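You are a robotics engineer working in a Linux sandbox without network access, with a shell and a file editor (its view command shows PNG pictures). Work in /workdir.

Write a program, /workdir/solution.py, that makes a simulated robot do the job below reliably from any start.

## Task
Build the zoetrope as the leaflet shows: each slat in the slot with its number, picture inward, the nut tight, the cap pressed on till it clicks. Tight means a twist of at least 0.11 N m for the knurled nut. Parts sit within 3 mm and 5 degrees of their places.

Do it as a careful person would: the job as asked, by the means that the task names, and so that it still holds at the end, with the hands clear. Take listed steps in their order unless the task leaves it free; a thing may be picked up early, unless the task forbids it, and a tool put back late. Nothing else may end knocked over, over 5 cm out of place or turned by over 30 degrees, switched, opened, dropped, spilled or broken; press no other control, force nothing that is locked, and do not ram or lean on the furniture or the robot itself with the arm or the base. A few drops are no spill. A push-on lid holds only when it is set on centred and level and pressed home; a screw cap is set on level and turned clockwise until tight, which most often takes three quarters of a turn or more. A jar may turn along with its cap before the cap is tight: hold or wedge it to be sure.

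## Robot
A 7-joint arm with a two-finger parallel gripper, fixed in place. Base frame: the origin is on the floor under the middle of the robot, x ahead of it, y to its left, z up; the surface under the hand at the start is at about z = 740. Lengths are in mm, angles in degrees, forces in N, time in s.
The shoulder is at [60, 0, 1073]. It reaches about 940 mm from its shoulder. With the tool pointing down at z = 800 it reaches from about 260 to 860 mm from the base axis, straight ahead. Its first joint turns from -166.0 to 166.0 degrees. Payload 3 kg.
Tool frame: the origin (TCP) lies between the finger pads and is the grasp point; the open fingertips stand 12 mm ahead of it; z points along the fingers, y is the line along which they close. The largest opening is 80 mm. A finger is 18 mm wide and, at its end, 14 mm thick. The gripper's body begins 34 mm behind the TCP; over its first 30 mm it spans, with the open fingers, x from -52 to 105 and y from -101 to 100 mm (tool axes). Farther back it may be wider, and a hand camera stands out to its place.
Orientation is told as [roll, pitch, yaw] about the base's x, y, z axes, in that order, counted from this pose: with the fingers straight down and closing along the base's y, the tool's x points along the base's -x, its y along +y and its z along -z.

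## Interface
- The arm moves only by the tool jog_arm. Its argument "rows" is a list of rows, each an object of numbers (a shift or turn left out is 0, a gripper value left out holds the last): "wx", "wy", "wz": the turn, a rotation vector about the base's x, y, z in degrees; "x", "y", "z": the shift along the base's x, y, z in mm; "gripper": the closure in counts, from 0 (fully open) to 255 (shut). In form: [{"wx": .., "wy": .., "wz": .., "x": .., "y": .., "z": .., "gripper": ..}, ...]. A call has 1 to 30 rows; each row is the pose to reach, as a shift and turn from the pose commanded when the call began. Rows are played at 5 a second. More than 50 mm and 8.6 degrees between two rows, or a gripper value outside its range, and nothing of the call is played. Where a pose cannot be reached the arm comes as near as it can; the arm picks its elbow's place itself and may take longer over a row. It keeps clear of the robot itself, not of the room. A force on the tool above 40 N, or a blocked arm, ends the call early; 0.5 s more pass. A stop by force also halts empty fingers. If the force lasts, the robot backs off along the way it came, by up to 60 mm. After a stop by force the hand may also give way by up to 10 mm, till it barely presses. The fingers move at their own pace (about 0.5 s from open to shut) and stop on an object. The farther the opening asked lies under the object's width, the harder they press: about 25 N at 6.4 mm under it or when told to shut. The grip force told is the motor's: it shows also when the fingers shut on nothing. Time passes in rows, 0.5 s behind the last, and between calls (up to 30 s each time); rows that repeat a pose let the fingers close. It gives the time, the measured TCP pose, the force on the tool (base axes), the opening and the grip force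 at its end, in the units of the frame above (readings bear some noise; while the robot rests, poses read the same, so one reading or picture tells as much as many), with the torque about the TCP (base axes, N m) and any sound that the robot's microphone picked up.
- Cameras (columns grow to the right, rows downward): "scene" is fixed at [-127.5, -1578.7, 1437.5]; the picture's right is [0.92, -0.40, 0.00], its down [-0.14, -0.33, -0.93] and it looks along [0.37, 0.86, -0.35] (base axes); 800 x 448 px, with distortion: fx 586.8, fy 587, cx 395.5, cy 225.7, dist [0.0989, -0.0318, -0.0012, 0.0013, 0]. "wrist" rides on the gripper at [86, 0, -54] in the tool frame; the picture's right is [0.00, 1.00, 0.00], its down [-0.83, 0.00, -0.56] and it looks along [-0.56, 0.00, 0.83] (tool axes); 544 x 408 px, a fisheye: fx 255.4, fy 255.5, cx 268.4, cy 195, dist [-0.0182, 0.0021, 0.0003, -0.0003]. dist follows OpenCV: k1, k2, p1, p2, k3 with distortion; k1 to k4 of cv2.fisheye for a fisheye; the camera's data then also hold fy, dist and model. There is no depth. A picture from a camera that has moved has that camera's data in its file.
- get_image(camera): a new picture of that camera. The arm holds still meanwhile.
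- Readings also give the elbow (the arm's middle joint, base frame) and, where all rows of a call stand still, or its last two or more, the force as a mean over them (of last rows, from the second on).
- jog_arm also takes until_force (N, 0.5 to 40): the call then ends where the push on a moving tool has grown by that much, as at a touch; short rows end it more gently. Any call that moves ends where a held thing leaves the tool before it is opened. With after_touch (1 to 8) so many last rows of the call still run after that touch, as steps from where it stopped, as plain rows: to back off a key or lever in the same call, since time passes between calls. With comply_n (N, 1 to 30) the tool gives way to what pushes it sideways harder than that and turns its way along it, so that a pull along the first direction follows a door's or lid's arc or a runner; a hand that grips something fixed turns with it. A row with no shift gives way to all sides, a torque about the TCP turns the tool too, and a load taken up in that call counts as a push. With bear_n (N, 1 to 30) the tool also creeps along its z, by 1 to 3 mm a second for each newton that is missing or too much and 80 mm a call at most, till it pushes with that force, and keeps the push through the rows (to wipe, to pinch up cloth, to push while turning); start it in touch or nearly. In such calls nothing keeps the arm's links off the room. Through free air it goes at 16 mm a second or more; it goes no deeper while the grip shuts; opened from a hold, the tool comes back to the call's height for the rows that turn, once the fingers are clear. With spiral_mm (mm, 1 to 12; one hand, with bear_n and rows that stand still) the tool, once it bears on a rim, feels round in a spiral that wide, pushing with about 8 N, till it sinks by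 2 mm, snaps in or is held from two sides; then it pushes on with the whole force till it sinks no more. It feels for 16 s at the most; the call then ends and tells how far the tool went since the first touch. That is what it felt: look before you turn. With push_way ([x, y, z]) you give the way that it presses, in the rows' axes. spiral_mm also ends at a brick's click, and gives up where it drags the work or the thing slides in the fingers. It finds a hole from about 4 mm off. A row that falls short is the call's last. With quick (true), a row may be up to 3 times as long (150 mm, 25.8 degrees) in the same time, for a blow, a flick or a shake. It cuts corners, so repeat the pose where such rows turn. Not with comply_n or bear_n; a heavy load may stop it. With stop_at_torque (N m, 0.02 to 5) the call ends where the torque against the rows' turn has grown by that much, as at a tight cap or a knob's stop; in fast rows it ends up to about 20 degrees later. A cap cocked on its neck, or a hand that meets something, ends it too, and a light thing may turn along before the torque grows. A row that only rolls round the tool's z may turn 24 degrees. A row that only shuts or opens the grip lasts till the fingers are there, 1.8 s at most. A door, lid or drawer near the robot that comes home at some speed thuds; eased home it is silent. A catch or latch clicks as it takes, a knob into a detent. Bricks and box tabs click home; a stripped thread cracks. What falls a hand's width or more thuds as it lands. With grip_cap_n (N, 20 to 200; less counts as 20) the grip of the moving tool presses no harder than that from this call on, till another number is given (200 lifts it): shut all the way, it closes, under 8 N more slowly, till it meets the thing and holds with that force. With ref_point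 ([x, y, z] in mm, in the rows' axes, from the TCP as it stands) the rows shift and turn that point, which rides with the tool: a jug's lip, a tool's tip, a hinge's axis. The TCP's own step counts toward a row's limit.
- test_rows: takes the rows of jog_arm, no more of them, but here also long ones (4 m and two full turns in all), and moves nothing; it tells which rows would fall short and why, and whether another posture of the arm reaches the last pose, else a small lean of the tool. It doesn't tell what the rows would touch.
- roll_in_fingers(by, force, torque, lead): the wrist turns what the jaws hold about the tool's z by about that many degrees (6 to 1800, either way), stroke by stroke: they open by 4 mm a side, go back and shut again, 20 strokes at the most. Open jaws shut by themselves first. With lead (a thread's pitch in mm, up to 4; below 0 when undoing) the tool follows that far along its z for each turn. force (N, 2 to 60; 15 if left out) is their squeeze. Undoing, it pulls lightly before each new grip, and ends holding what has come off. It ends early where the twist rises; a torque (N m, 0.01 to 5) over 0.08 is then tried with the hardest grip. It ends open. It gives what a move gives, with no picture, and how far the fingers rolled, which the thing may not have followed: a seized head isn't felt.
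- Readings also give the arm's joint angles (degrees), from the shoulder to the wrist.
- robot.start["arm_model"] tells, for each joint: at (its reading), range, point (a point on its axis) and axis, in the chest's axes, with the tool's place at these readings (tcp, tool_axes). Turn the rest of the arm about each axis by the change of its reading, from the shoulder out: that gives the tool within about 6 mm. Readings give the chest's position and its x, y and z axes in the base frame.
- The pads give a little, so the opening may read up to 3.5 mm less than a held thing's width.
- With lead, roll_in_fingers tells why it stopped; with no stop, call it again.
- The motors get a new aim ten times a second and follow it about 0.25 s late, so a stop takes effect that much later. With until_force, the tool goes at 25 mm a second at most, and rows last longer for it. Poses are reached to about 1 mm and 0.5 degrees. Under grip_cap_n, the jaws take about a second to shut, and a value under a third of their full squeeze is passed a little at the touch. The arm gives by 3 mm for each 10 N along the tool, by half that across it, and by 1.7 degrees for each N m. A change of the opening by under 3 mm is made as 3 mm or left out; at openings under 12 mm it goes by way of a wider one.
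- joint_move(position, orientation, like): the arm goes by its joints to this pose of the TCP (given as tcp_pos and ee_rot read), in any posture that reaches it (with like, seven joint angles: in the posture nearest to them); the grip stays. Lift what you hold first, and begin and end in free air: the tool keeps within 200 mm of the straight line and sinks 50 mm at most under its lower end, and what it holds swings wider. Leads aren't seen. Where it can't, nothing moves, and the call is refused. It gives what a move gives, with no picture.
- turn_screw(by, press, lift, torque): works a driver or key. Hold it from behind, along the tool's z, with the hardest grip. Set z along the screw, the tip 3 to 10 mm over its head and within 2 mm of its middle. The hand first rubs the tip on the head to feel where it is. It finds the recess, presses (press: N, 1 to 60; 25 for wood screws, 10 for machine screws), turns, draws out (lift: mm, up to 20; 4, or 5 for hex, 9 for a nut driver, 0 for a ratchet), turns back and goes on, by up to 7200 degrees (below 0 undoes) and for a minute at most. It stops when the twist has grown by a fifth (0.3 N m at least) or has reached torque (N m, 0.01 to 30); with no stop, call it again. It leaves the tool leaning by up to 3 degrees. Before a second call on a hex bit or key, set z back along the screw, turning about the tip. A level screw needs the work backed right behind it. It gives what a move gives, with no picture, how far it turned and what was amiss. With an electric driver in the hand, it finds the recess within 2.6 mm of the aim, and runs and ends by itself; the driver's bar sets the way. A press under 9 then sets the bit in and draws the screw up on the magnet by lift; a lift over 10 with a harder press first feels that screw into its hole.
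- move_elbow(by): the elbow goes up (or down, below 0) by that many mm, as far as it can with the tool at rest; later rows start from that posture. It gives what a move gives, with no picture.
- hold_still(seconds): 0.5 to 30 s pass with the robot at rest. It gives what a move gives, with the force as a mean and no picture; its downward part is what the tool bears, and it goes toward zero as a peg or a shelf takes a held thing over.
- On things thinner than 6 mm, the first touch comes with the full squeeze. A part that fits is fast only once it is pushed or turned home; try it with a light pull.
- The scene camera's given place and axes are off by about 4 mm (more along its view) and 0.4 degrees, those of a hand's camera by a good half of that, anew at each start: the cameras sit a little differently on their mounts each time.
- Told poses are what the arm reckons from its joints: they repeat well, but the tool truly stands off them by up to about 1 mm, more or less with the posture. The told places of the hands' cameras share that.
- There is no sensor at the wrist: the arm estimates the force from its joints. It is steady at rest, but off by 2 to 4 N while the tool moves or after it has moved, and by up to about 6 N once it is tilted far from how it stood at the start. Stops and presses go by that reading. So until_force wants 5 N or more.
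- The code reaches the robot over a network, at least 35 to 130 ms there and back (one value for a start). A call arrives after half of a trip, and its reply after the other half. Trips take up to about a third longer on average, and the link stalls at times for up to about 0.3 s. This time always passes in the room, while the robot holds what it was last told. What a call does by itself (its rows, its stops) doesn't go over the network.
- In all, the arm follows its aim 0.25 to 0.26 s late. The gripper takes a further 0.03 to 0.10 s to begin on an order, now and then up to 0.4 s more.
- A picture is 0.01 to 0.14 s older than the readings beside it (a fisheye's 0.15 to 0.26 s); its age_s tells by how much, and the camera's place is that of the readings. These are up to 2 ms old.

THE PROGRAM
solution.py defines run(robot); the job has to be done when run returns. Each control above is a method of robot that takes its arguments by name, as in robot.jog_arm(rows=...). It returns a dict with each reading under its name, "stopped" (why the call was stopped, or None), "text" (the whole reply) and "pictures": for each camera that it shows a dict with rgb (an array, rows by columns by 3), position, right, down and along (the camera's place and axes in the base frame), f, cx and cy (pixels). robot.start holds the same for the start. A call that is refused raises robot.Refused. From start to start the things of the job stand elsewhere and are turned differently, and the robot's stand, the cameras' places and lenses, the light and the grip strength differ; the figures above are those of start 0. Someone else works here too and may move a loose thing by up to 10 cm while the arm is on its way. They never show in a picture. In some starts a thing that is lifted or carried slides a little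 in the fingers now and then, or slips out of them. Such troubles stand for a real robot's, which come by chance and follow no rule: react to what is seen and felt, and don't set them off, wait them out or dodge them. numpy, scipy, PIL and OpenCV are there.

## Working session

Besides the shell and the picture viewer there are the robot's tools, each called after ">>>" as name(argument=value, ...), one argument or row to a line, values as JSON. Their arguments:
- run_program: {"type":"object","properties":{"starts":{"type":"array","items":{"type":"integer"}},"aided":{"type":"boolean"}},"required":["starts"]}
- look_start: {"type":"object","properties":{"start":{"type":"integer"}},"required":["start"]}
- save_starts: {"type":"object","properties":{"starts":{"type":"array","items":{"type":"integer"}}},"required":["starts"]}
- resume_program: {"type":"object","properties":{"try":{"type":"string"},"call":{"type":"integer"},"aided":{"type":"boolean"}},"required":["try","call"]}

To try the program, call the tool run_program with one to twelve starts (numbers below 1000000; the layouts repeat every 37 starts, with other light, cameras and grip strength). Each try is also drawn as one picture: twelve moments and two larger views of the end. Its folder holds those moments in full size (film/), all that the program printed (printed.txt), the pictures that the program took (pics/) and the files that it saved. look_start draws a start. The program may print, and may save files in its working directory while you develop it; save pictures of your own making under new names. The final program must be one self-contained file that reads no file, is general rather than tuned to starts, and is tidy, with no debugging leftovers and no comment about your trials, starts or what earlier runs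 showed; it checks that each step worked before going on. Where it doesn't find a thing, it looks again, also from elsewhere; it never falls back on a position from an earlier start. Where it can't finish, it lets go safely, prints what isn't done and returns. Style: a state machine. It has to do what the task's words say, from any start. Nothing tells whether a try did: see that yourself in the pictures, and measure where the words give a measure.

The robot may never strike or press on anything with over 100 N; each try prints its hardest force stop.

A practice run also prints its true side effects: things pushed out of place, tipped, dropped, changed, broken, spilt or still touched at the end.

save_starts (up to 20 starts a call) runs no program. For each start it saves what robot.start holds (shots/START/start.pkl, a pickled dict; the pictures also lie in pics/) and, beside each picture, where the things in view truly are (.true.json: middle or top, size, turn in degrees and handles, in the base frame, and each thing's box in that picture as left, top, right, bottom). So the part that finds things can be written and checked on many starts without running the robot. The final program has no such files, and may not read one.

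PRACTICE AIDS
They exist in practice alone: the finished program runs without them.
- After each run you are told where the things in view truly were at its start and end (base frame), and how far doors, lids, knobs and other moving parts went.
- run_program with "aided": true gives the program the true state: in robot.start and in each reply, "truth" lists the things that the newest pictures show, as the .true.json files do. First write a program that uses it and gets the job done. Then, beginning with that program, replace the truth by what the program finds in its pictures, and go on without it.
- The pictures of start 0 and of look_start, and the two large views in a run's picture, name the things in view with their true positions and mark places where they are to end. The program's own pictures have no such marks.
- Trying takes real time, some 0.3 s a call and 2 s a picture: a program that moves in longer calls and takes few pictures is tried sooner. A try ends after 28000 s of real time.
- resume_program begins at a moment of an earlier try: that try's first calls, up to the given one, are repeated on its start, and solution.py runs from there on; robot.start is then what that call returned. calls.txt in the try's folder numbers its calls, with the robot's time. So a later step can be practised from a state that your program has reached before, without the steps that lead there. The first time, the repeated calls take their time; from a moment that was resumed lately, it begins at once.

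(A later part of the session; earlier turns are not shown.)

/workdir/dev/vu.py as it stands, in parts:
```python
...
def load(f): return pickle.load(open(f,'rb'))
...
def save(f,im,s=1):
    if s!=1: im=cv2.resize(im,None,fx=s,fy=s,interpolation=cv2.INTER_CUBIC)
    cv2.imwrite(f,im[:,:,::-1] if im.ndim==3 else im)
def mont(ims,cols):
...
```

View /workdir/tmp/a.png

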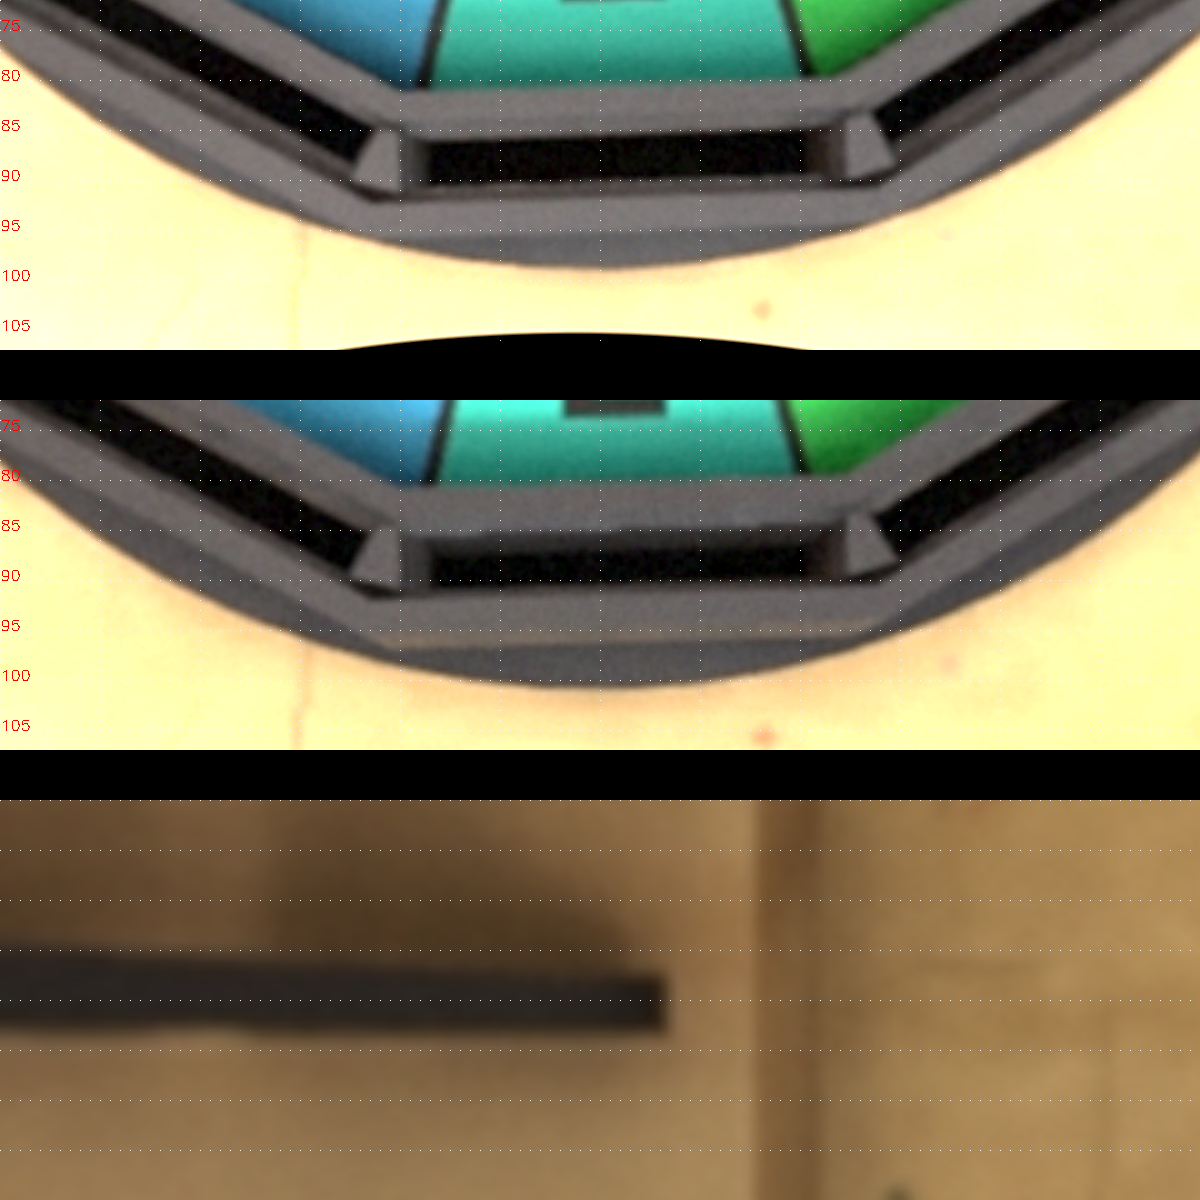

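```bash
cd /workdir
mkdir -p src; cat > src/10_head.py <<'E'
"""Builds the zoetrope of the leaflet, guided by the wrist camera alone.

Order: column, bearing, disk, collar, nut, cap, slats 1 to 12, hoop.
Lengths are in mm and angles in degrees, in the robot's base frame.
"""
from dataclasses import dataclass

import cv2
import numpy as np
from scipy.optimize import least_squares, linear_sum_assignment
from scipy.spatial.transform import Rotation

UP = np.array([0.0, 0.0, 1.0])
TOOL_DOWN = np.diag([-1.0, 1.0, -1.0])


class Setback(Exception):
    """A step did not work out and may be tried again."""


class GiveUp(Exception):
    """The job cannot be finished."""


# ---------------------------------------------------------------- geometry

def turn(vector):
    return Rotation.from_rotvec(vector, degrees=True).as_matrix()


def turn_between(start, end):
    return Rotation.from_matrix(end @ start.T).as_rotvec(degrees=True)


def heading(angle):
    a = np.radians(angle)
    return np.stack([np.cos(a), np.sin(a), np.zeros_like(a, float)], -1)


def bearing_of(vector):
    return float(np.degrees(np.arctan2(vector[1], vector[0])))


def wrap(angle, period=360.0):
    return (angle + period / 2) % period - period / 2


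def at(point, z):
    return np.array([point[0], point[1], z], float)


def apart(a, b):
    return float(np.hypot(a[0] - b[0], a[1] - b[1]))


def tool_axes(yaw, lean=0.0, roll=0.0):
    """The tool pointing down; a positive lean raises its camera side."""
    return Rotation.from_euler("xyz", [roll, lean, yaw], degrees=True).as_matrix() @ TOOL_DOWN


E
cat > src/20_view.py <<'E'
# ---------------------------------------------------------------- pictures

class View:
    """A fisheye picture of the wrist camera, with the mount's error taken out."""

    def __init__(self, picture, mount, gap=80.0):
        self.picture = picture
        self.gap = gap
        axes = np.stack([picture["right"], picture["down"], picture["along"]], 1)
        self.origin = np.asarray(picture["position"], float) + axes @ mount[:3]
        self.axes = axes @ turn(mount[3:6])
        self.focal = np.array([picture["f"], picture["fy"]])
        self.middle = np.array([picture["cx"], picture["cy"]])
        self._rgb = None

    @property
    def rgb(self):
        if self._rgb is None:
            self._rgb = self.picture["rgb"].astype(np.float32)
        return self._rgb

    def _stretch(self, angle):
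        k, s = self.picture["dist"], angle * angle
        return 1 + s * (k[0] + s * (k[1] + s * (k[2] + s * k[3])))

    def pixels(self, points):
        local = (np.asarray(points, float) - self.origin) @ self.axes
        off = np.hypot(local[..., 0], local[..., 1]) + 1e-9
        angle = np.arctan2(off, local[..., 2])
        return self.middle + self.focal * local[..., :2] * (angle * self._stretch(angle) / off)[..., None]

    def rays(self, pixels):
        flat = (np.asarray(pixels, float) - self.middle) / self.focal
        bent = np.hypot(flat[..., 0], flat[..., 1]) + 1e-12
        angle = bent
        for _ in range(5):
            angle = bent / self._stretch(angle)
        local = np.concatenate([flat * (np.sin(angle) / bent)[..., None], np.cos(angle)[..., None]], -1)
        return local @ self.axes.T

    def on_level(self, pixels, z):
        rays = self.rays(pixels)
        return self.origin + rays * ((z - self.origin[2]) / rays[..., 2])[..., None]

    def shows(self, pixels):
        """Which pixels look past the lens's rim, the palm and the fingers."""
        x, y = np.moveaxis((pixels - self.middle) / self.focal, -1, 0)
        pad = self.gap / 2 / 104
        finger = (y > 0.19) & (abs(x) > pad - 0.085) & (abs(x) < pad + 0.23 + 1.0 * (y - 0.19))
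        palm = y > 0.58 - 0.2 * x * x
        rows, columns = self.picture["rgb"].shape[:2]
        inside = ((pixels > 2) & (pixels < [columns - 3, rows - 3])).all(-1) & (np.hypot(x, y) < 1.0)
        return inside & ~finger & ~palm

    def sample(self, points, image=None):
        """The colours at these points, and which of them are in sight."""
        pixels = self.pixels(points)
        grid = pixels.astype(np.float32).reshape(-1, pixels.shape[-2], 2)
        image = self.rgb if image is None else image
        values = cv2.remap(image, grid, None, cv2.INTER_LINEAR, borderMode=cv2.BORDER_REPLICATE)
        return values.reshape(pixels.shape[:-1] + image.shape[2:]), self.shows(pixels)


def level_grid(centre, z, half, step):
    """Points of a level square; rows run along x and columns along y."""
    ticks = np.arange(-round(half / step), round(half / step) + 1) * step
    x, y = np.meshgrid(centre[0] + ticks, centre[1] + ticks, indexing="ij")
    return np.stack([x, y, np.full_like(x, z, float)], -1)


def blur(image, sigma):
    return cv2.GaussianBlur(image, (0, 0), sigma)


E
cat > src/30_arm.py <<'E'
# ---------------------------------------------------------------- the arm

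class Chain:
    """The arm's kinematics, from the model that the robot tells at the start."""

    def __init__(self, start):
        model = start["arm_model"]
        chest = np.array(start["chest position"], float)
        axes = np.array(start["chest axes"], float).T
        self.rest = np.array(model["at"], float)
        self.limits = np.array(model["range"], float)
        self.points = chest + np.array(model["point"], float) @ axes.T
        self.axes = np.array(model["axis"], float) @ axes.T
        self.axes /= np.linalg.norm(self.axes, axis=1, keepdims=True)
        self.tcp = chest + axes @ model["tcp"]
        self.tool = axes @ np.array(model["tool_axes"], float).T
        self.shoulder = self.points[1]
        self.cross = np.array([np.cross(np.eye(3), axis) for axis in self.axes])

    def forward(self, joints):
        """The tool's place and axes, and each joint's point and axis."""
        spin, shift = np.eye(3), np.zeros(3)
        points, axes = np.empty((7, 3)), np.empty((7, 3))
        for i, a in enumerate(np.radians(joints - self.rest)):
            points[i], axes[i] = spin @ self.points[i] + shift, spin @ self.axes[i]
            k = self.cross[i]
            spin = spin @ (np.eye(3) + np.sin(a) * k + (1 - np.cos(a)) * k @ k)
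            shift = points[i] - spin @ self.points[i]
        return spin @ self.tcp + shift, spin @ self.tool, points, axes

    def azimuth(self, point):
        return bearing_of(point - self.shoulder)

    def polar(self, reach, azimuth, z):
        return at(self.shoulder + reach * heading(azimuth), z)

    def solve(self, place, axes, near=None):
        """Elbow-up joint angles for a pose, or None if it is out of reach."""
        behind = place - 207 * axes[:, 2] - self.shoulder
        along = behind @ axes[:, 2]
        if np.hypot(along, np.sqrt(max(behind @ behind - along ** 2, 0)) - 88) > 717:
            return None
        if near is None:
            azimuth = bearing_of(behind)
            roll = wrap(azimuth - bearing_of(axes[:, 1]) + 90 + 45) - 45
            near = [azimuth, 20, 0, 110, 0, 45, roll]
        joints = np.array(near, float)
        for _ in range(40):
            tip, tool, points, pivots = self.forward(joints)
            miss = np.r_[place - tip, 200 * np.radians(turn_between(tool, axes)), -30 * np.radians(joints[2])]
            if np.linalg.norm(miss[:6]) < 0.3 and abs(miss[6]) < 3:
                break
            slope = np.vstack([np.cross(pivots, tip - points).T, 200 * pivots.T, 30 * np.eye(7)[2]])
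            step = np.degrees(np.linalg.solve(slope.T @ slope + 20 * np.eye(7), slope.T @ miss))
            joints += step * min(1.0, 25 / (np.abs(step).max() + 1e-9))
            joints[3] = max(joints[3], 33.0)
        else:
            return None
        inside = (joints > self.limits[:, 0] + 4) & (joints < self.limits[:, 1] - 4)
        return joints if inside.all() else None


class Arm:
    """Moves in absolute poses, and keeps track of the pose last commanded."""

    def __init__(self, robot):
        self.robot = robot
        self.chain = Chain(robot.start)
        self.mount = np.zeros(6)
        self.sounds = []
        self._note(robot.start)
        self.aim, self.aim_axes = self.place, self.axes

    def _note(self, reply):
        self.reply = reply
        self.place = np.array(reply["tcp_pos"], float)
        roll, lean, yaw = reply["ee_rot"]
        self.axes = tool_axes(yaw, lean, roll)
        self.joints = np.array(reply["joint angles"], float)
        self.force = np.array(reply["wrist_force"], float)
        self.gap = float(reply["finger_gap"])
        return reply

    def call(self, name, **arguments):
        """A control that leaves the commanded pose where the tool ends up."""
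        self._note(getattr(self.robot, name)(**arguments))
        self.aim, self.aim_axes = self.place, self.axes
        return self.reply

    def play(self, poses, opening=None, **options):
        """Plays poses as rows; tells whether all of them were reached."""
        for first in range(0, len(poses), 30):
            rows = []
            for place, axes in poses[first:first + 30]:
                values = np.r_[place - self.aim, turn_between(self.aim_axes, axes)]
                rows.append(dict(zip(("x", "y", "z", "wx", "wy", "wz"), map(float, values))))
                if opening is not None:
                    rows[-1]["gripper"] = int(round(255 * (1 - opening / 80)))
            reply = self._note(self.robot.jog_arm(rows=rows, **options))
            if reply["stopped"] or "out of reach" in reply["text"] or "bear_n" in options:
                self.aim, self.aim_axes = self.place, self.axes
                return False
            self.aim, self.aim_axes = place, axes
        return True

    def line(self, place, axes=None, step=25.0, swing=6.0, rest=0, **options):
        """A straight move, of at most step mm and swing degrees a row."""
        shift = np.asarray(place, float) - self.aim
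        spin = np.zeros(3) if axes is None else turn_between(self.aim_axes, axes)
        count = int(max(1, np.ceil(np.linalg.norm(shift) / step), np.ceil(np.linalg.norm(spin) / swing)))
        shares = [i / count for i in range(1, count + 1)] + [1.0] * rest
        return self.play([(self.aim + s * shift, turn(s * spin) @ self.aim_axes) for s in shares], **options)

    def shift(self, by, **options):
        return self.line(self.aim + by, **options)

    def fingers(self, opening, rows=3):
        self.play([(self.aim, self.aim_axes)] * rows, opening)

    def swing_to(self, place, axes, joints):
        """A move by the joints, which also sets the elbow right."""
        angles = Rotation.from_matrix(axes @ TOOL_DOWN).as_euler("xyz", degrees=True)
        reply = self.call("joint_move", position=[float(v) for v in place],
                          orientation=[float(v) for v in angles], like=[float(v) for v in joints])
        if reply["stopped"] or np.linalg.norm(self.place - place) > 4:
            return False
        self.aim, self.aim_axes = np.array(place, float), axes
        return True

    def settle(self, seconds=0.5):
        self._note(self.robot.hold_still(seconds=seconds))

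    def look(self):
        self.settle()
        return View(self.robot.get_image(camera="wrist")["pictures"]["wrist"], self.mount, self.gap)


E
cat > src/40_calib.py <<'E'
# ---------------------------------------------------------------- camera calibration

def match_patches(views, centre, z, half, search, ring):
    """Pairs of pixels that show the same mark on a level ring round the centre."""
    grid = level_grid(centre, z, half, 1.0)
    radius = np.hypot(grid[..., 0] - centre[0], grid[..., 1] - centre[1])
    patch, margin = 12, 13 + search
    usable = (radius > ring[0]) & (radius < ring[1])
    usable &= np.pad(np.ones(np.array(radius.shape) - 2 * margin, bool), margin)
    plans, seen = [], []
    for view in views:
        plan, shown = view.sample(grid, np.log(view.rgb.mean(2) + 8))
        shown &= np.linalg.norm(grid - view.origin, axis=-1) < 1.7 * (view.origin[2] - z)
        plans.append(blur(plan, 1.2) - blur(plan, 5))
        seen.append(usable & (cv2.erode(shown.astype(np.uint8), np.ones((25, 25))) > 0))
    pairs = []
    for a, plan in enumerate(plans):
        corners = cv2.goodFeaturesToTrack(plan, 80, 0.002, 14, mask=seen[a].astype(np.uint8), blockSize=7)
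        for u, v in [] if corners is None else corners[:, 0].astype(int):
            mark = plan[v - patch:v + patch + 1, u - patch:u + patch + 1]
            for b in (b for b in range(a + 1, len(plans)) if seen[b][v, u]):
                wide = patch + search
                fit = cv2.matchTemplate(plans[b][v - wide:v + wide + 1, u - wide:u + wide + 1], mark,
                                        cv2.TM_CCOEFF_NORMED)
                _, best, _, (j, i) = cv2.minMaxLoc(fit)
                if best < 0.75 or min(i, j) == 0 or max(i, j) == 2 * search:
                    continue
                n = fit[i - 1:i + 2, j - 1:j + 2]
                mixed = (n[2, 2] + n[0, 0] - n[2, 0] - n[0, 2]) / 4
                curve = np.array([[n[2, 1] + n[0, 1] - 2 * best, mixed], [mixed, n[1, 2] + n[1, 0] - 2 * best]])
                if np.linalg.eigvalsh(-curve)[0] < 0.02:
                    continue
                peak = np.array([i, j]) - search - np.linalg.solve(curve, [n[2, 1] - n[0, 1], n[1, 2] - n[1, 0]]) / 2
                pairs.append((a, b, z, *views[a].pixels(grid[v, u]), *views[b].pixels(grid[v, u] + [*peak, 0])))
    return pairs


def calibrate(pictures, centre, table):
    """The mount's error and the table's height that make these pictures of the disk agree.

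    Also tells the median disagreement that is left, in mm.
    """
    unknown = np.zeros(9)
    spread = np.array([30, 30, 30, 3, 3, 3, 30, 10, 10.0])
    for search, scale in ((13, 1.0), (4, 0.3)):
        views = [View(picture, unknown) for picture in pictures]
        level = table + unknown[6]
        pairs = np.array(match_patches(views, centre, level + DISK_FLOOR, 100, search, (35, 68))
                         + match_patches(views, centre, level, 230, search, (125, 260)))
        if len(pairs) < 100:
            return np.zeros(6), table, np.inf
        heights = pairs[:, 2] - level

        def spots(x, which, pixels):
            normal = np.array([x[7] / 1000, x[8] / 1000, 1])
            found = np.empty((len(pairs), 2))
            for k, picture in enumerate(pictures):
                view, mine = View(picture, x), which == k
                rays = view.rays(pixels[mine])
                depth = ((at(centre, table + x[6]) - view.origin) @ normal + heights[mine]) / (rays @ normal)
                found[mine] = (view.origin + rays * depth[:, None])[:, :2]
            return found

        def misfit(x):
            gaps = spots(x, pairs[:, 0], pairs[:, 3:5]) - spots(x, pairs[:, 1], pairs[:, 5:7])
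            return np.r_[gaps.ravel(), x / spread]

        result = least_squares(misfit, unknown, loss="cauchy", f_scale=scale)
        unknown = result.x
    return unknown[:6], table + unknown[6], float(np.median(np.abs(result.fun)))


E
cat > src/15_kit.py <<'E'
DISK_FLOOR = 6.2
E
cat > src/50_edges.py <<'E'
# ---------------------------------------------------------------- fitting outlines

def edge_offsets(view, points, normals, reach, lines=False):
    """How far along its normal each point's sharpest edge (or dark line) lies, and how sharp it is."""
    distance = np.linalg.norm(points - view.origin, axis=1).mean()
    step = distance / view.focal[0] / 3
    ticks = np.arange(-round(reach / step) - 5, round(reach / step) + 6) * step
    along = np.cross(normals, points - view.origin)
    along *= 3 * step / np.linalg.norm(along, axis=1, keepdims=True)
    line = points[:, None] + ticks[:, None] * normals[:, None]
    colours, shown = view.sample(line)
    colours = (colours + view.sample(line + along[:, None])[0] + view.sample(line - along[:, None])[0]) / 3
    if lines:
        bright = np.log(cv2.GaussianBlur(colours.max(2), (0, 0), 1.5, sigmaY=1e-3) + 10)
        sharp = (bright[:, 8:] + bright[:, :-8]) / 2 - bright[:, 4:-4]
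    else:
        colours = cv2.GaussianBlur(colours, (0, 0), 1.5, sigmaY=1e-3)
        change = np.linalg.norm(colours[:, 5:-3] - colours[:, 3:-5], axis=2)
        sharp = change / (np.linalg.norm(colours, axis=2).mean(1, keepdims=True) + 10)
    peak = sharp[:, 1:-1].argmax(1) + 1
    before, top, after = (sharp[np.arange(len(peak)), peak + k] for k in (-1, 0, 1))
    bend = np.minimum(before + after - 2 * top, -1e-9)
    offsets = ticks[4:-4][peak] + step * np.clip((before - after) / (2 * bend), -1, 1)
    found = shown.all(1) & (top >= before) & (top >= after)
    return offsets, np.where(found, top, 0.0), shown.all(1)


def robust_solve(slopes, values, weights, scale, prior):
    """Weighted least squares that lets go of outliers; prior holds each unknown's spread."""
    answer = np.zeros(slopes.shape[1])
    for width in (4, 2, 1, 1, 1):
        w = weights / (1 + ((values - slopes @ answer) / (width * scale)) ** 2) ** 2
        answer = np.linalg.solve((slopes.T * w) @ slopes + np.diag((scale / np.array(prior)) ** 2),
                                 (slopes.T * w) @ values)
    return answer, values - slopes @ answer


def fit_circles(views, centre, circles, reach, clear=None):
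    """The common centre of level circles (radius, z), and the share of each that is seen sharply."""
    centre = np.array(centre[:2], float)
    grown = np.zeros(len(circles))
    for reach in (reach, max(reach / 2, 1.0), 1.0):
        slopes, values, weights, owners, visible = [], [], [], [], []
        for view in views:
            for k, (radius, z) in enumerate(circles):
                normals = heading(np.linspace(0, 360, int(np.clip(4 * radius, 24, 120)), endpoint=False))
                points = at(centre, z) + (radius + grown[k]) * normals
                offsets, sharp, shown = edge_offsets(view, points, normals, min(reach, 0.7 * radius))
                if clear is not None:
                    shown &= clear(view, points)
                slopes.append(np.c_[normals[:, :2], np.tile(np.eye(len(circles))[k], (len(points), 1))])
                values.append(offsets + grown[k])
                weights.append(np.clip(sharp / 0.08, 0, 1) ** 2 * shown)
                owners.append(np.full(len(points), k))
                visible.append(shown)
        slopes, values, weights, owners, visible = map(np.concatenate, (slopes, values, weights, owners, visible))
        answer, left = robust_solve(slopes, values, weights, reach / 4, [20, 20] + [0.15] * len(circles))
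        centre, grown = centre + answer[:2], answer[2:]
    good = (weights > 0.1) & (abs(left) < 0.6)
    return centre, [good[owners == k].sum() / max(visible[owners == k].sum(), 12) for k in range(len(circles))], grown


E
cat > build.sh <<'E'
#!/bin/bash
# usage: build.sh [extra dev file...]  -> solution.py
cd /workdir; cat src/*.py "$@" > solution.py; cat src/*.py > dev/sol.py
E
chmod +x build.sh; ./build.sh; cd dev; cat > m3.py <<'E'
from sol import *
from vu import load,save,mont,plane
import cal,time
P=[load(f'../data/0/c{i}.pkl')['pic'] for i in range(8)]
t=time.time(); m,tz,e=calibrate(P,[396,229],740); print(m.round(2),tz,e,time.time()-t)
np.save('../tmp/m0.npy',m)
L=lambda n: View(load('../runs/005_start0/'+n+'.pkl')['pic'],m)
ims=[]
for n,c,z in [('col0',(498,369),36),('disk2',(396,229),34),('nut0',(403,-433),14),('slat3',(677,202),10),('collar0',(635,-464),9),('cap0',(370,-535),9),('foot1',(463,12),137),('foot2',(463,12),137)]:
    g=level_grid(c,tz+z,25,0.1); im,_=L(n).sample(g); im=np.clip(im*1.3,0,255).astype(np.uint8)
    im[::50,::5]=255; im[::5,::50]=255; ims.append(im)
save('../tmp/a.png',mont(ims,4))
for n in ['foot0','foot1']:
  for z in [4,6,8,10]: print(n,z,fit_circles([L(n)],(463,12),[(67,tz+z)],4))
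for z in [10,12,14]: print(fit_circles([L('hoop0')],(383,-228),[(100,tz+z),(84,tz+z)],5))
ch=Chain(load('../shots/0/start.pkl'))
t=time.time()
for p,ax in [([587,397,1060],tool_axes(37,20)),([700,-300,1000],tool_axes(155)),([60+880,0,756],tool_axes(180,36)),([60+795,0,756],tool_axes(100)),([60+250,0,756],tool_axes(-100))]: print(ch.solve(np.array(p,float),ax))
print(time.time()-t)
E
python3 m3.py
```

```text
[ 2.08 -0.4  -2.06 -0.27 -0.08  0.03] 739.2085191928154 0.12539074327713706 2.9429800510406494
foot0 4 (array([462.99509346,  11.02307579]), [np.float64(0.8833333333333333)], array([1.00456856]))
foot0 6 (array([462.30255788,  11.05487754]), [np.float64(0.9)], array([0.54178426]))
foot0 8 (array([461.61646829,  11.08023881]), [np.float64(0.9083333333333333)], array([0.06504631]))
foot0 10 (array([460.93145906,  11.11605354]), [np.float64(0.9083333333333333)], array([-0.40480789]))
foot1 4 (array([464.79407117,  12.454278  ]), [np.float64(0.9416666666666667)], array([1.41784307]))
foot1 6 (array([463.91373421,  12.48700805]), [np.float64(0.95)], array([0.84525422]))
foot1 8 (array([463.07515171,  12.50568763]), [np.float64(0.9583333333333334)], array([0.2493526]))
foot1 10 (array([462.23773165,  12.5240342 ]), [np.float64(0.9666666666666667)], array([-0.35059337]))
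(array([ 383.87428756, -222.923464  ]), [np.float64(0.9494949494949495), np.float64(0.45871559633027525)], array([-0.21431082,  0.40156987]))
(array([ 383.91565701, -223.04526043]), [np.float64(0.42424242424242425), np.float64(0.8623853211009175)], array([-0.66263879, -0.03526359]))
(array([ 382.55322991, -225.30652587]), [np.float64(0.29896907216494845), np.float64(0.2803738317757009)], array([-0.10254665,  0.02895283]))
[ 3.70080705e+01  3.67918329e+01 -1.62571461e-06  6.41786083e+01
 -7.71120022e-03  9.90307894e+01 -8.05552943e-03]
[-2.50913026e+01  3.18729960e+01  2.79525596e-07  8.36232730e+01
 -4.61216281e-03  6.45059876e+01 -1.80102353e+02]
[ 1.92093069e-02  8.58261835e+01 -6.64470363e-06  3.74792852e+01
 -1.31821048e-02  2.06961290e+01 -1.79986056e+02]
[ 1.75280810e-02  7.77200806e+01 -1.73565515e-05  3.86469024e+01
 -5.17584748e-03  6.36286101e+01 -9.99982724e+01]
None
0.013798236846923828
```

View /workdir/tmp/a.png

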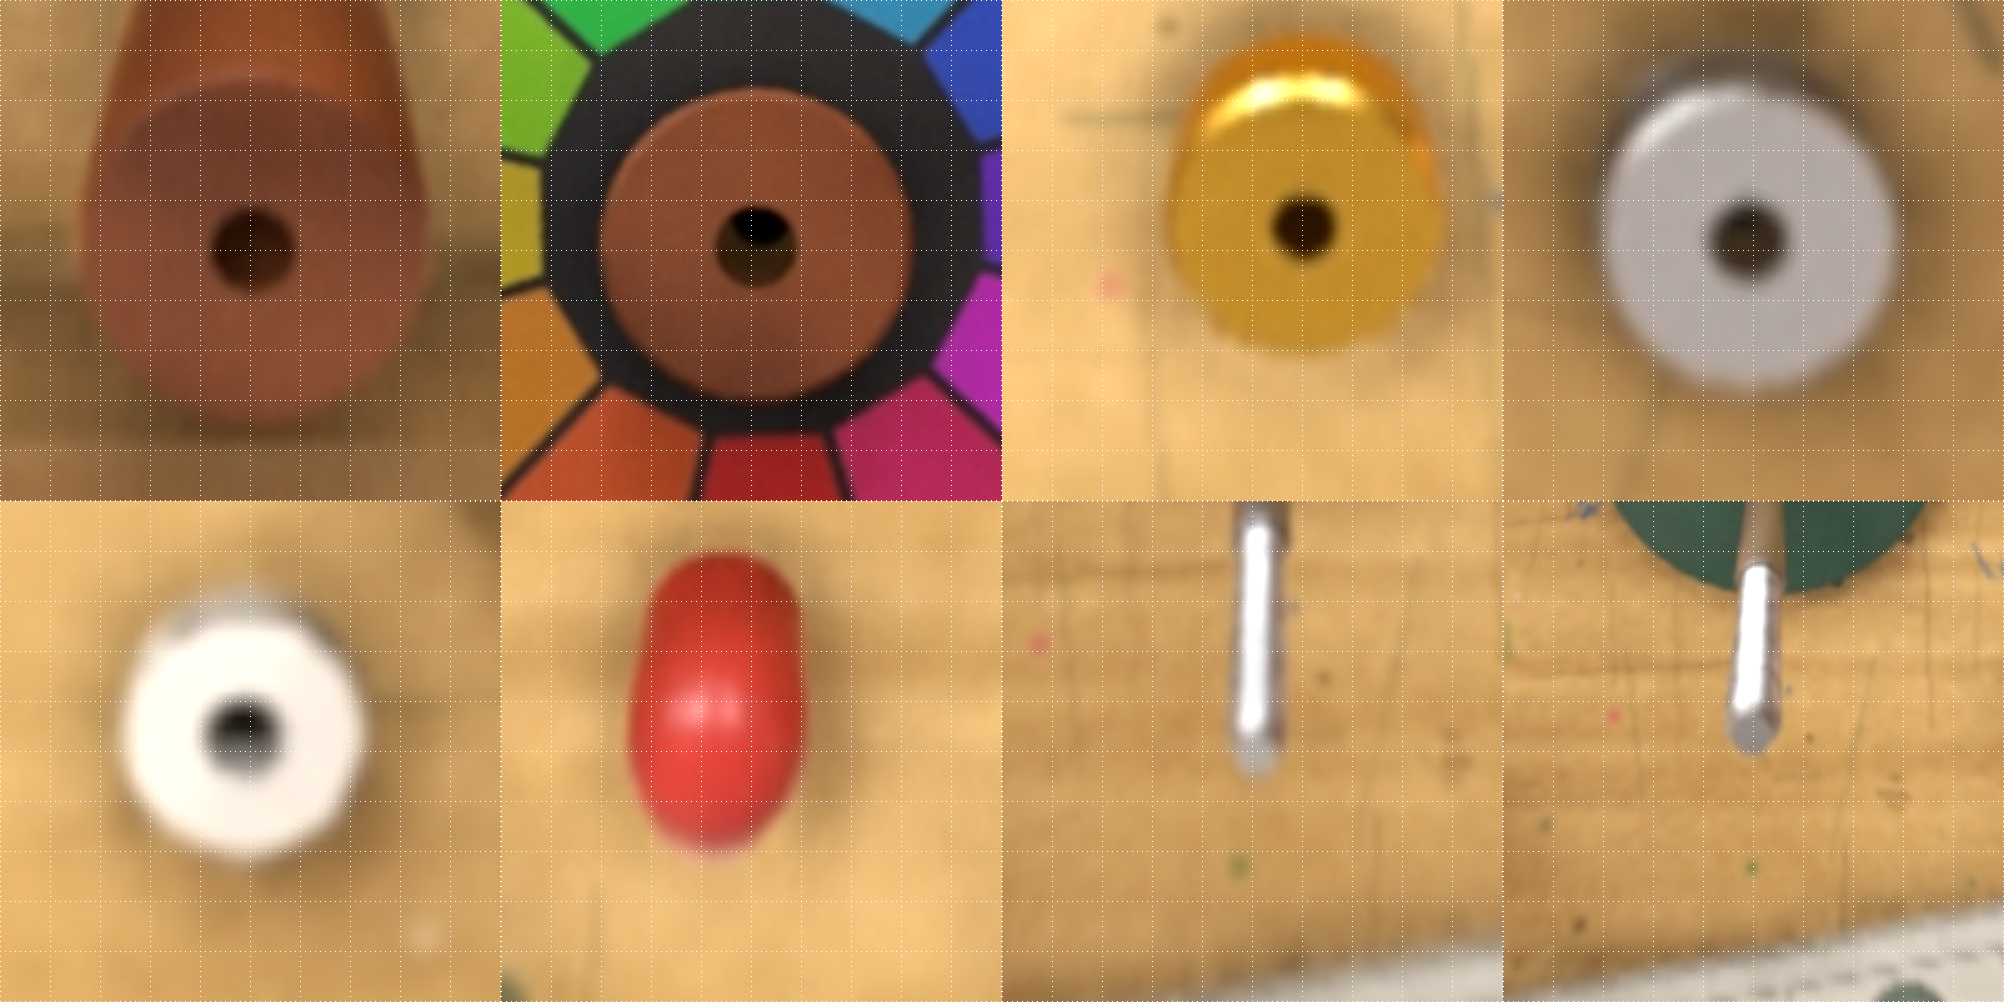

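```bash
cd /workdir && ls && cat build.sh && wc -l src/* dev/*.py
```

```text
build.sh
data
dev
pics
runs
shots
solution.py
src
start0
t1.py
tmp
tools_montage.py
#!/bin/bash
# usage: build.sh [extra dev file...]  -> solution.py
cd /workdir; cat src/*.py "$@" > solution.py; cat src/*.py > dev/sol.py
   60 src/10_head.py
    1 src/15_kit.py
   74 src/20_view.py
  137 src/30_arm.py
   72 src/40_calib.py
   62 src/50_edges.py
   32 dev/base.py
   74 dev/cal.py
   10 dev/e1.py
   38 dev/e2.py
   33 dev/e3.py
   17 dev/m1.py
   13 dev/m2.py
   19 dev/m3.py
   27 dev/mos.py
  406 dev/sol.py
   15 dev/truths.py
   37 dev/vu.py
 1127 total
```

```bash
cd /workdir && cat src/10_head.py src/15_kit.py src/20_view.py src/30_arm.py
```

```text
"""Builds the zoetrope of the leaflet, guided by the wrist camera alone.

Order: column, bearing, disk, collar, nut, cap, slats 1 to 12, hoop.
Lengths are in mm and angles in degrees, in the robot's base frame.
"""
from dataclasses import dataclass

import cv2
import numpy as np
from scipy.optimize import least_squares, linear_sum_assignment
from scipy.spatial.transform import Rotation

UP = np.array([0.0, 0.0, 1.0])
TOOL_DOWN = np.diag([-1.0, 1.0, -1.0])


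class Setback(Exception):
    """A step did not work out and may be tried again."""


class GiveUp(Exception):
    """The job cannot be finished."""


# ---------------------------------------------------------------- geometry

def turn(vector):
    return Rotation.from_rotvec(vector, degrees=True).as_matrix()


def turn_between(start, end):
    return Rotation.from_matrix(end @ start.T).as_rotvec(degrees=True)


def heading(angle):
    a = np.radians(angle)
    return np.stack([np.cos(a), np.sin(a), np.zeros_like(a, float)], -1)


def bearing_of(vector):
    return float(np.degrees(np.arctan2(vector[1], vector[0])))


def wrap(angle, period=360.0):
    return (angle + period / 2) % period - period / 2


def at(point, z):
    return np.array([point[0], point[1], z], float)


def apart(a, b):
    return float(np.hypot(a[0] - b[0], a[1] - b[1]))


def tool_axes(yaw, lean=0.0, roll=0.0):
    """The tool pointing down; a positive lean raises its camera side."""
    return Rotation.from_euler("xyz", [roll, lean, yaw], degrees=True).as_matrix() @ TOOL_DOWN


DISK_FLOOR = 6.2
# ---------------------------------------------------------------- pictures

class View:
    """A fisheye picture of the wrist camera, with the mount's error taken out."""

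    def __init__(self, picture, mount, gap=80.0):
        self.picture = picture
        self.gap = gap
        axes = np.stack([picture["right"], picture["down"], picture["along"]], 1)
        self.origin = np.asarray(picture["position"], float) + axes @ mount[:3]
        self.axes = axes @ turn(mount[3:6])
        self.focal = np.array([picture["f"], picture["fy"]])
        self.middle = np.array([picture["cx"], picture["cy"]])
        self._rgb = None

    @property
    def rgb(self):
        if self._rgb is None:
            self._rgb = self.picture["rgb"].astype(np.float32)
        return self._rgb

    def _stretch(self, angle):
        k, s = self.picture["dist"], angle * angle
        return 1 + s * (k[0] + s * (k[1] + s * (k[2] + s * k[3])))

    def pixels(self, points):
        local = (np.asarray(points, float) - self.origin) @ self.axes
        off = np.hypot(local[..., 0], local[..., 1]) + 1e-9
        angle = np.arctan2(off, local[..., 2])
        return self.middle + self.focal * local[..., :2] * (angle * self._stretch(angle) / off)[..., None]

    def rays(self, pixels):
        flat = (np.asarray(pixels, float) - self.middle) / self.focal
        bent = np.hypot(flat[..., 0], flat[..., 1]) + 1e-12
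        angle = bent
        for _ in range(5):
            angle = bent / self._stretch(angle)
        local = np.concatenate([flat * (np.sin(angle) / bent)[..., None], np.cos(angle)[..., None]], -1)
        return local @ self.axes.T

    def on_level(self, pixels, z):
        rays = self.rays(pixels)
        return self.origin + rays * ((z - self.origin[2]) / rays[..., 2])[..., None]

    def shows(self, pixels):
        """Which pixels look past the lens's rim, the palm and the fingers."""
        x, y = np.moveaxis((pixels - self.middle) / self.focal, -1, 0)
        pad = self.gap / 2 / 104
        finger = (y > 0.19) & (abs(x) > pad - 0.085) & (abs(x) < pad + 0.23 + 1.0 * (y - 0.19))
        palm = y > 0.58 - 0.2 * x * x
        rows, columns = self.picture["rgb"].shape[:2]
        inside = ((pixels > 2) & (pixels < [columns - 3, rows - 3])).all(-1) & (np.hypot(x, y) < 1.0)
        return inside & ~finger & ~palm

    def sample(self, points, image=None):
        """The colours at these points, and which of them are in sight."""
        pixels = self.pixels(points)
        grid = pixels.astype(np.float32).reshape(-1, pixels.shape[-2], 2)
        image = self.rgb if image is None else image
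        values = cv2.remap(image, grid, None, cv2.INTER_LINEAR, borderMode=cv2.BORDER_REPLICATE)
        return values.reshape(pixels.shape[:-1] + image.shape[2:]), self.shows(pixels)


def level_grid(centre, z, half, step):
    """Points of a level square; rows run along x and columns along y."""
    ticks = np.arange(-round(half / step), round(half / step) + 1) * step
    x, y = np.meshgrid(centre[0] + ticks, centre[1] + ticks, indexing="ij")
    return np.stack([x, y, np.full_like(x, z, float)], -1)


def blur(image, sigma):
    return cv2.GaussianBlur(image, (0, 0), sigma)


# ---------------------------------------------------------------- the arm

class Chain:
    """The arm's kinematics, from the model that the robot tells at the start."""

    def __init__(self, start):
        model = start["arm_model"]
        chest = np.array(start["chest position"], float)
        axes = np.array(start["chest axes"], float).T
        self.rest = np.array(model["at"], float)
        self.limits = np.array(model["range"], float)
        self.points = chest + np.array(model["point"], float) @ axes.T
        self.axes = np.array(model["axis"], float) @ axes.T
        self.axes /= np.linalg.norm(self.axes, axis=1, keepdims=True)
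        self.tcp = chest + axes @ model["tcp"]
        self.tool = axes @ np.array(model["tool_axes"], float).T
        self.shoulder = self.points[1]
        self.cross = np.array([np.cross(np.eye(3), axis) for axis in self.axes])

    def forward(self, joints):
        """The tool's place and axes, and each joint's point and axis."""
        spin, shift = np.eye(3), np.zeros(3)
        points, axes = np.empty((7, 3)), np.empty((7, 3))
        for i, a in enumerate(np.radians(joints - self.rest)):
            points[i], axes[i] = spin @ self.points[i] + shift, spin @ self.axes[i]
            k = self.cross[i]
            spin = spin @ (np.eye(3) + np.sin(a) * k + (1 - np.cos(a)) * k @ k)
            shift = points[i] - spin @ self.points[i]
        return spin @ self.tcp + shift, spin @ self.tool, points, axes

    def azimuth(self, point):
        return bearing_of(point - self.shoulder)

    def polar(self, reach, azimuth, z):
        return at(self.shoulder + reach * heading(azimuth), z)

    def solve(self, place, axes, near=None):
        """Elbow-up joint angles for a pose, or None if it is out of reach."""
        behind = place - 207 * axes[:, 2] - self.shoulder
        along = behind @ axes[:, 2]
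        if np.hypot(along, np.sqrt(max(behind @ behind - along ** 2, 0)) - 88) > 717:
            return None
        if near is None:
            azimuth = bearing_of(behind)
            roll = wrap(azimuth - bearing_of(axes[:, 1]) + 90 + 45) - 45
            near = [azimuth, 20, 0, 110, 0, 45, roll]
        joints = np.array(near, float)
        for _ in range(40):
            tip, tool, points, pivots = self.forward(joints)
            miss = np.r_[place - tip, 200 * np.radians(turn_between(tool, axes)), -30 * np.radians(joints[2])]
            if np.linalg.norm(miss[:6]) < 0.3 and abs(miss[6]) < 3:
                break
            slope = np.vstack([np.cross(pivots, tip - points).T, 200 * pivots.T, 30 * np.eye(7)[2]])
            step = np.degrees(np.linalg.solve(slope.T @ slope + 20 * np.eye(7), slope.T @ miss))
            joints += step * min(1.0, 25 / (np.abs(step).max() + 1e-9))
            joints[3] = max(joints[3], 33.0)
        else:
            return None
        inside = (joints > self.limits[:, 0] + 4) & (joints < self.limits[:, 1] - 4)
        return joints if inside.all() else None


class Arm:
    """Moves in absolute poses, and keeps track of the pose last commanded."""

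    def __init__(self, robot):
        self.robot = robot
        self.chain = Chain(robot.start)
        self.mount = np.zeros(6)
        self.sounds = []
        self._note(robot.start)
        self.aim, self.aim_axes = self.place, self.axes

    def _note(self, reply):
        self.reply = reply
        self.place = np.array(reply["tcp_pos"], float)
        roll, lean, yaw = reply["ee_rot"]
        self.axes = tool_axes(yaw, lean, roll)
        self.joints = np.array(reply["joint angles"], float)
        self.force = np.array(reply["wrist_force"], float)
        self.gap = float(reply["finger_gap"])
        return reply

    def call(self, name, **arguments):
        """A control that leaves the commanded pose where the tool ends up."""
        self._note(getattr(self.robot, name)(**arguments))
        self.aim, self.aim_axes = self.place, self.axes
        return self.reply

    def play(self, poses, opening=None, **options):
        """Plays poses as rows; tells whether all of them were reached."""
        for first in range(0, len(poses), 30):
            rows = []
            for place, axes in poses[first:first + 30]:
                values = np.r_[place - self.aim, turn_between(self.aim_axes, axes)]
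                rows.append(dict(zip(("x", "y", "z", "wx", "wy", "wz"), map(float, values))))
                if opening is not None:
                    rows[-1]["gripper"] = int(round(255 * (1 - opening / 80)))
            reply = self._note(self.robot.jog_arm(rows=rows, **options))
            if reply["stopped"] or "out of reach" in reply["text"] or "bear_n" in options:
                self.aim, self.aim_axes = self.place, self.axes
                return False
            self.aim, self.aim_axes = place, axes
        return True

    def line(self, place, axes=None, step=25.0, swing=6.0, rest=0, **options):
        """A straight move, of at most step mm and swing degrees a row."""
        shift = np.asarray(place, float) - self.aim
        spin = np.zeros(3) if axes is None else turn_between(self.aim_axes, axes)
        count = int(max(1, np.ceil(np.linalg.norm(shift) / step), np.ceil(np.linalg.norm(spin) / swing)))
        shares = [i / count for i in range(1, count + 1)] + [1.0] * rest
        return self.play([(self.aim + s * shift, turn(s * spin) @ self.aim_axes) for s in shares], **options)

    def shift(self, by, **options):
        return self.line(self.aim + by, **options)

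    def fingers(self, opening, rows=3):
        self.play([(self.aim, self.aim_axes)] * rows, opening)

    def swing_to(self, place, axes, joints):
        """A move by the joints, which also sets the elbow right."""
        angles = Rotation.from_matrix(axes @ TOOL_DOWN).as_euler("xyz", degrees=True)
        reply = self.call("joint_move", position=[float(v) for v in place],
                          orientation=[float(v) for v in angles], like=[float(v) for v in joints])
        if reply["stopped"] or np.linalg.norm(self.place - place) > 4:
            return False
        self.aim, self.aim_axes = np.array(place, float), axes
        return True

    def settle(self, seconds=0.5):
        self._note(self.robot.hold_still(seconds=seconds))

    def look(self):
        self.settle()
        return View(self.robot.get_image(camera="wrist")["pictures"]["wrist"], self.mount, self.gap)
```

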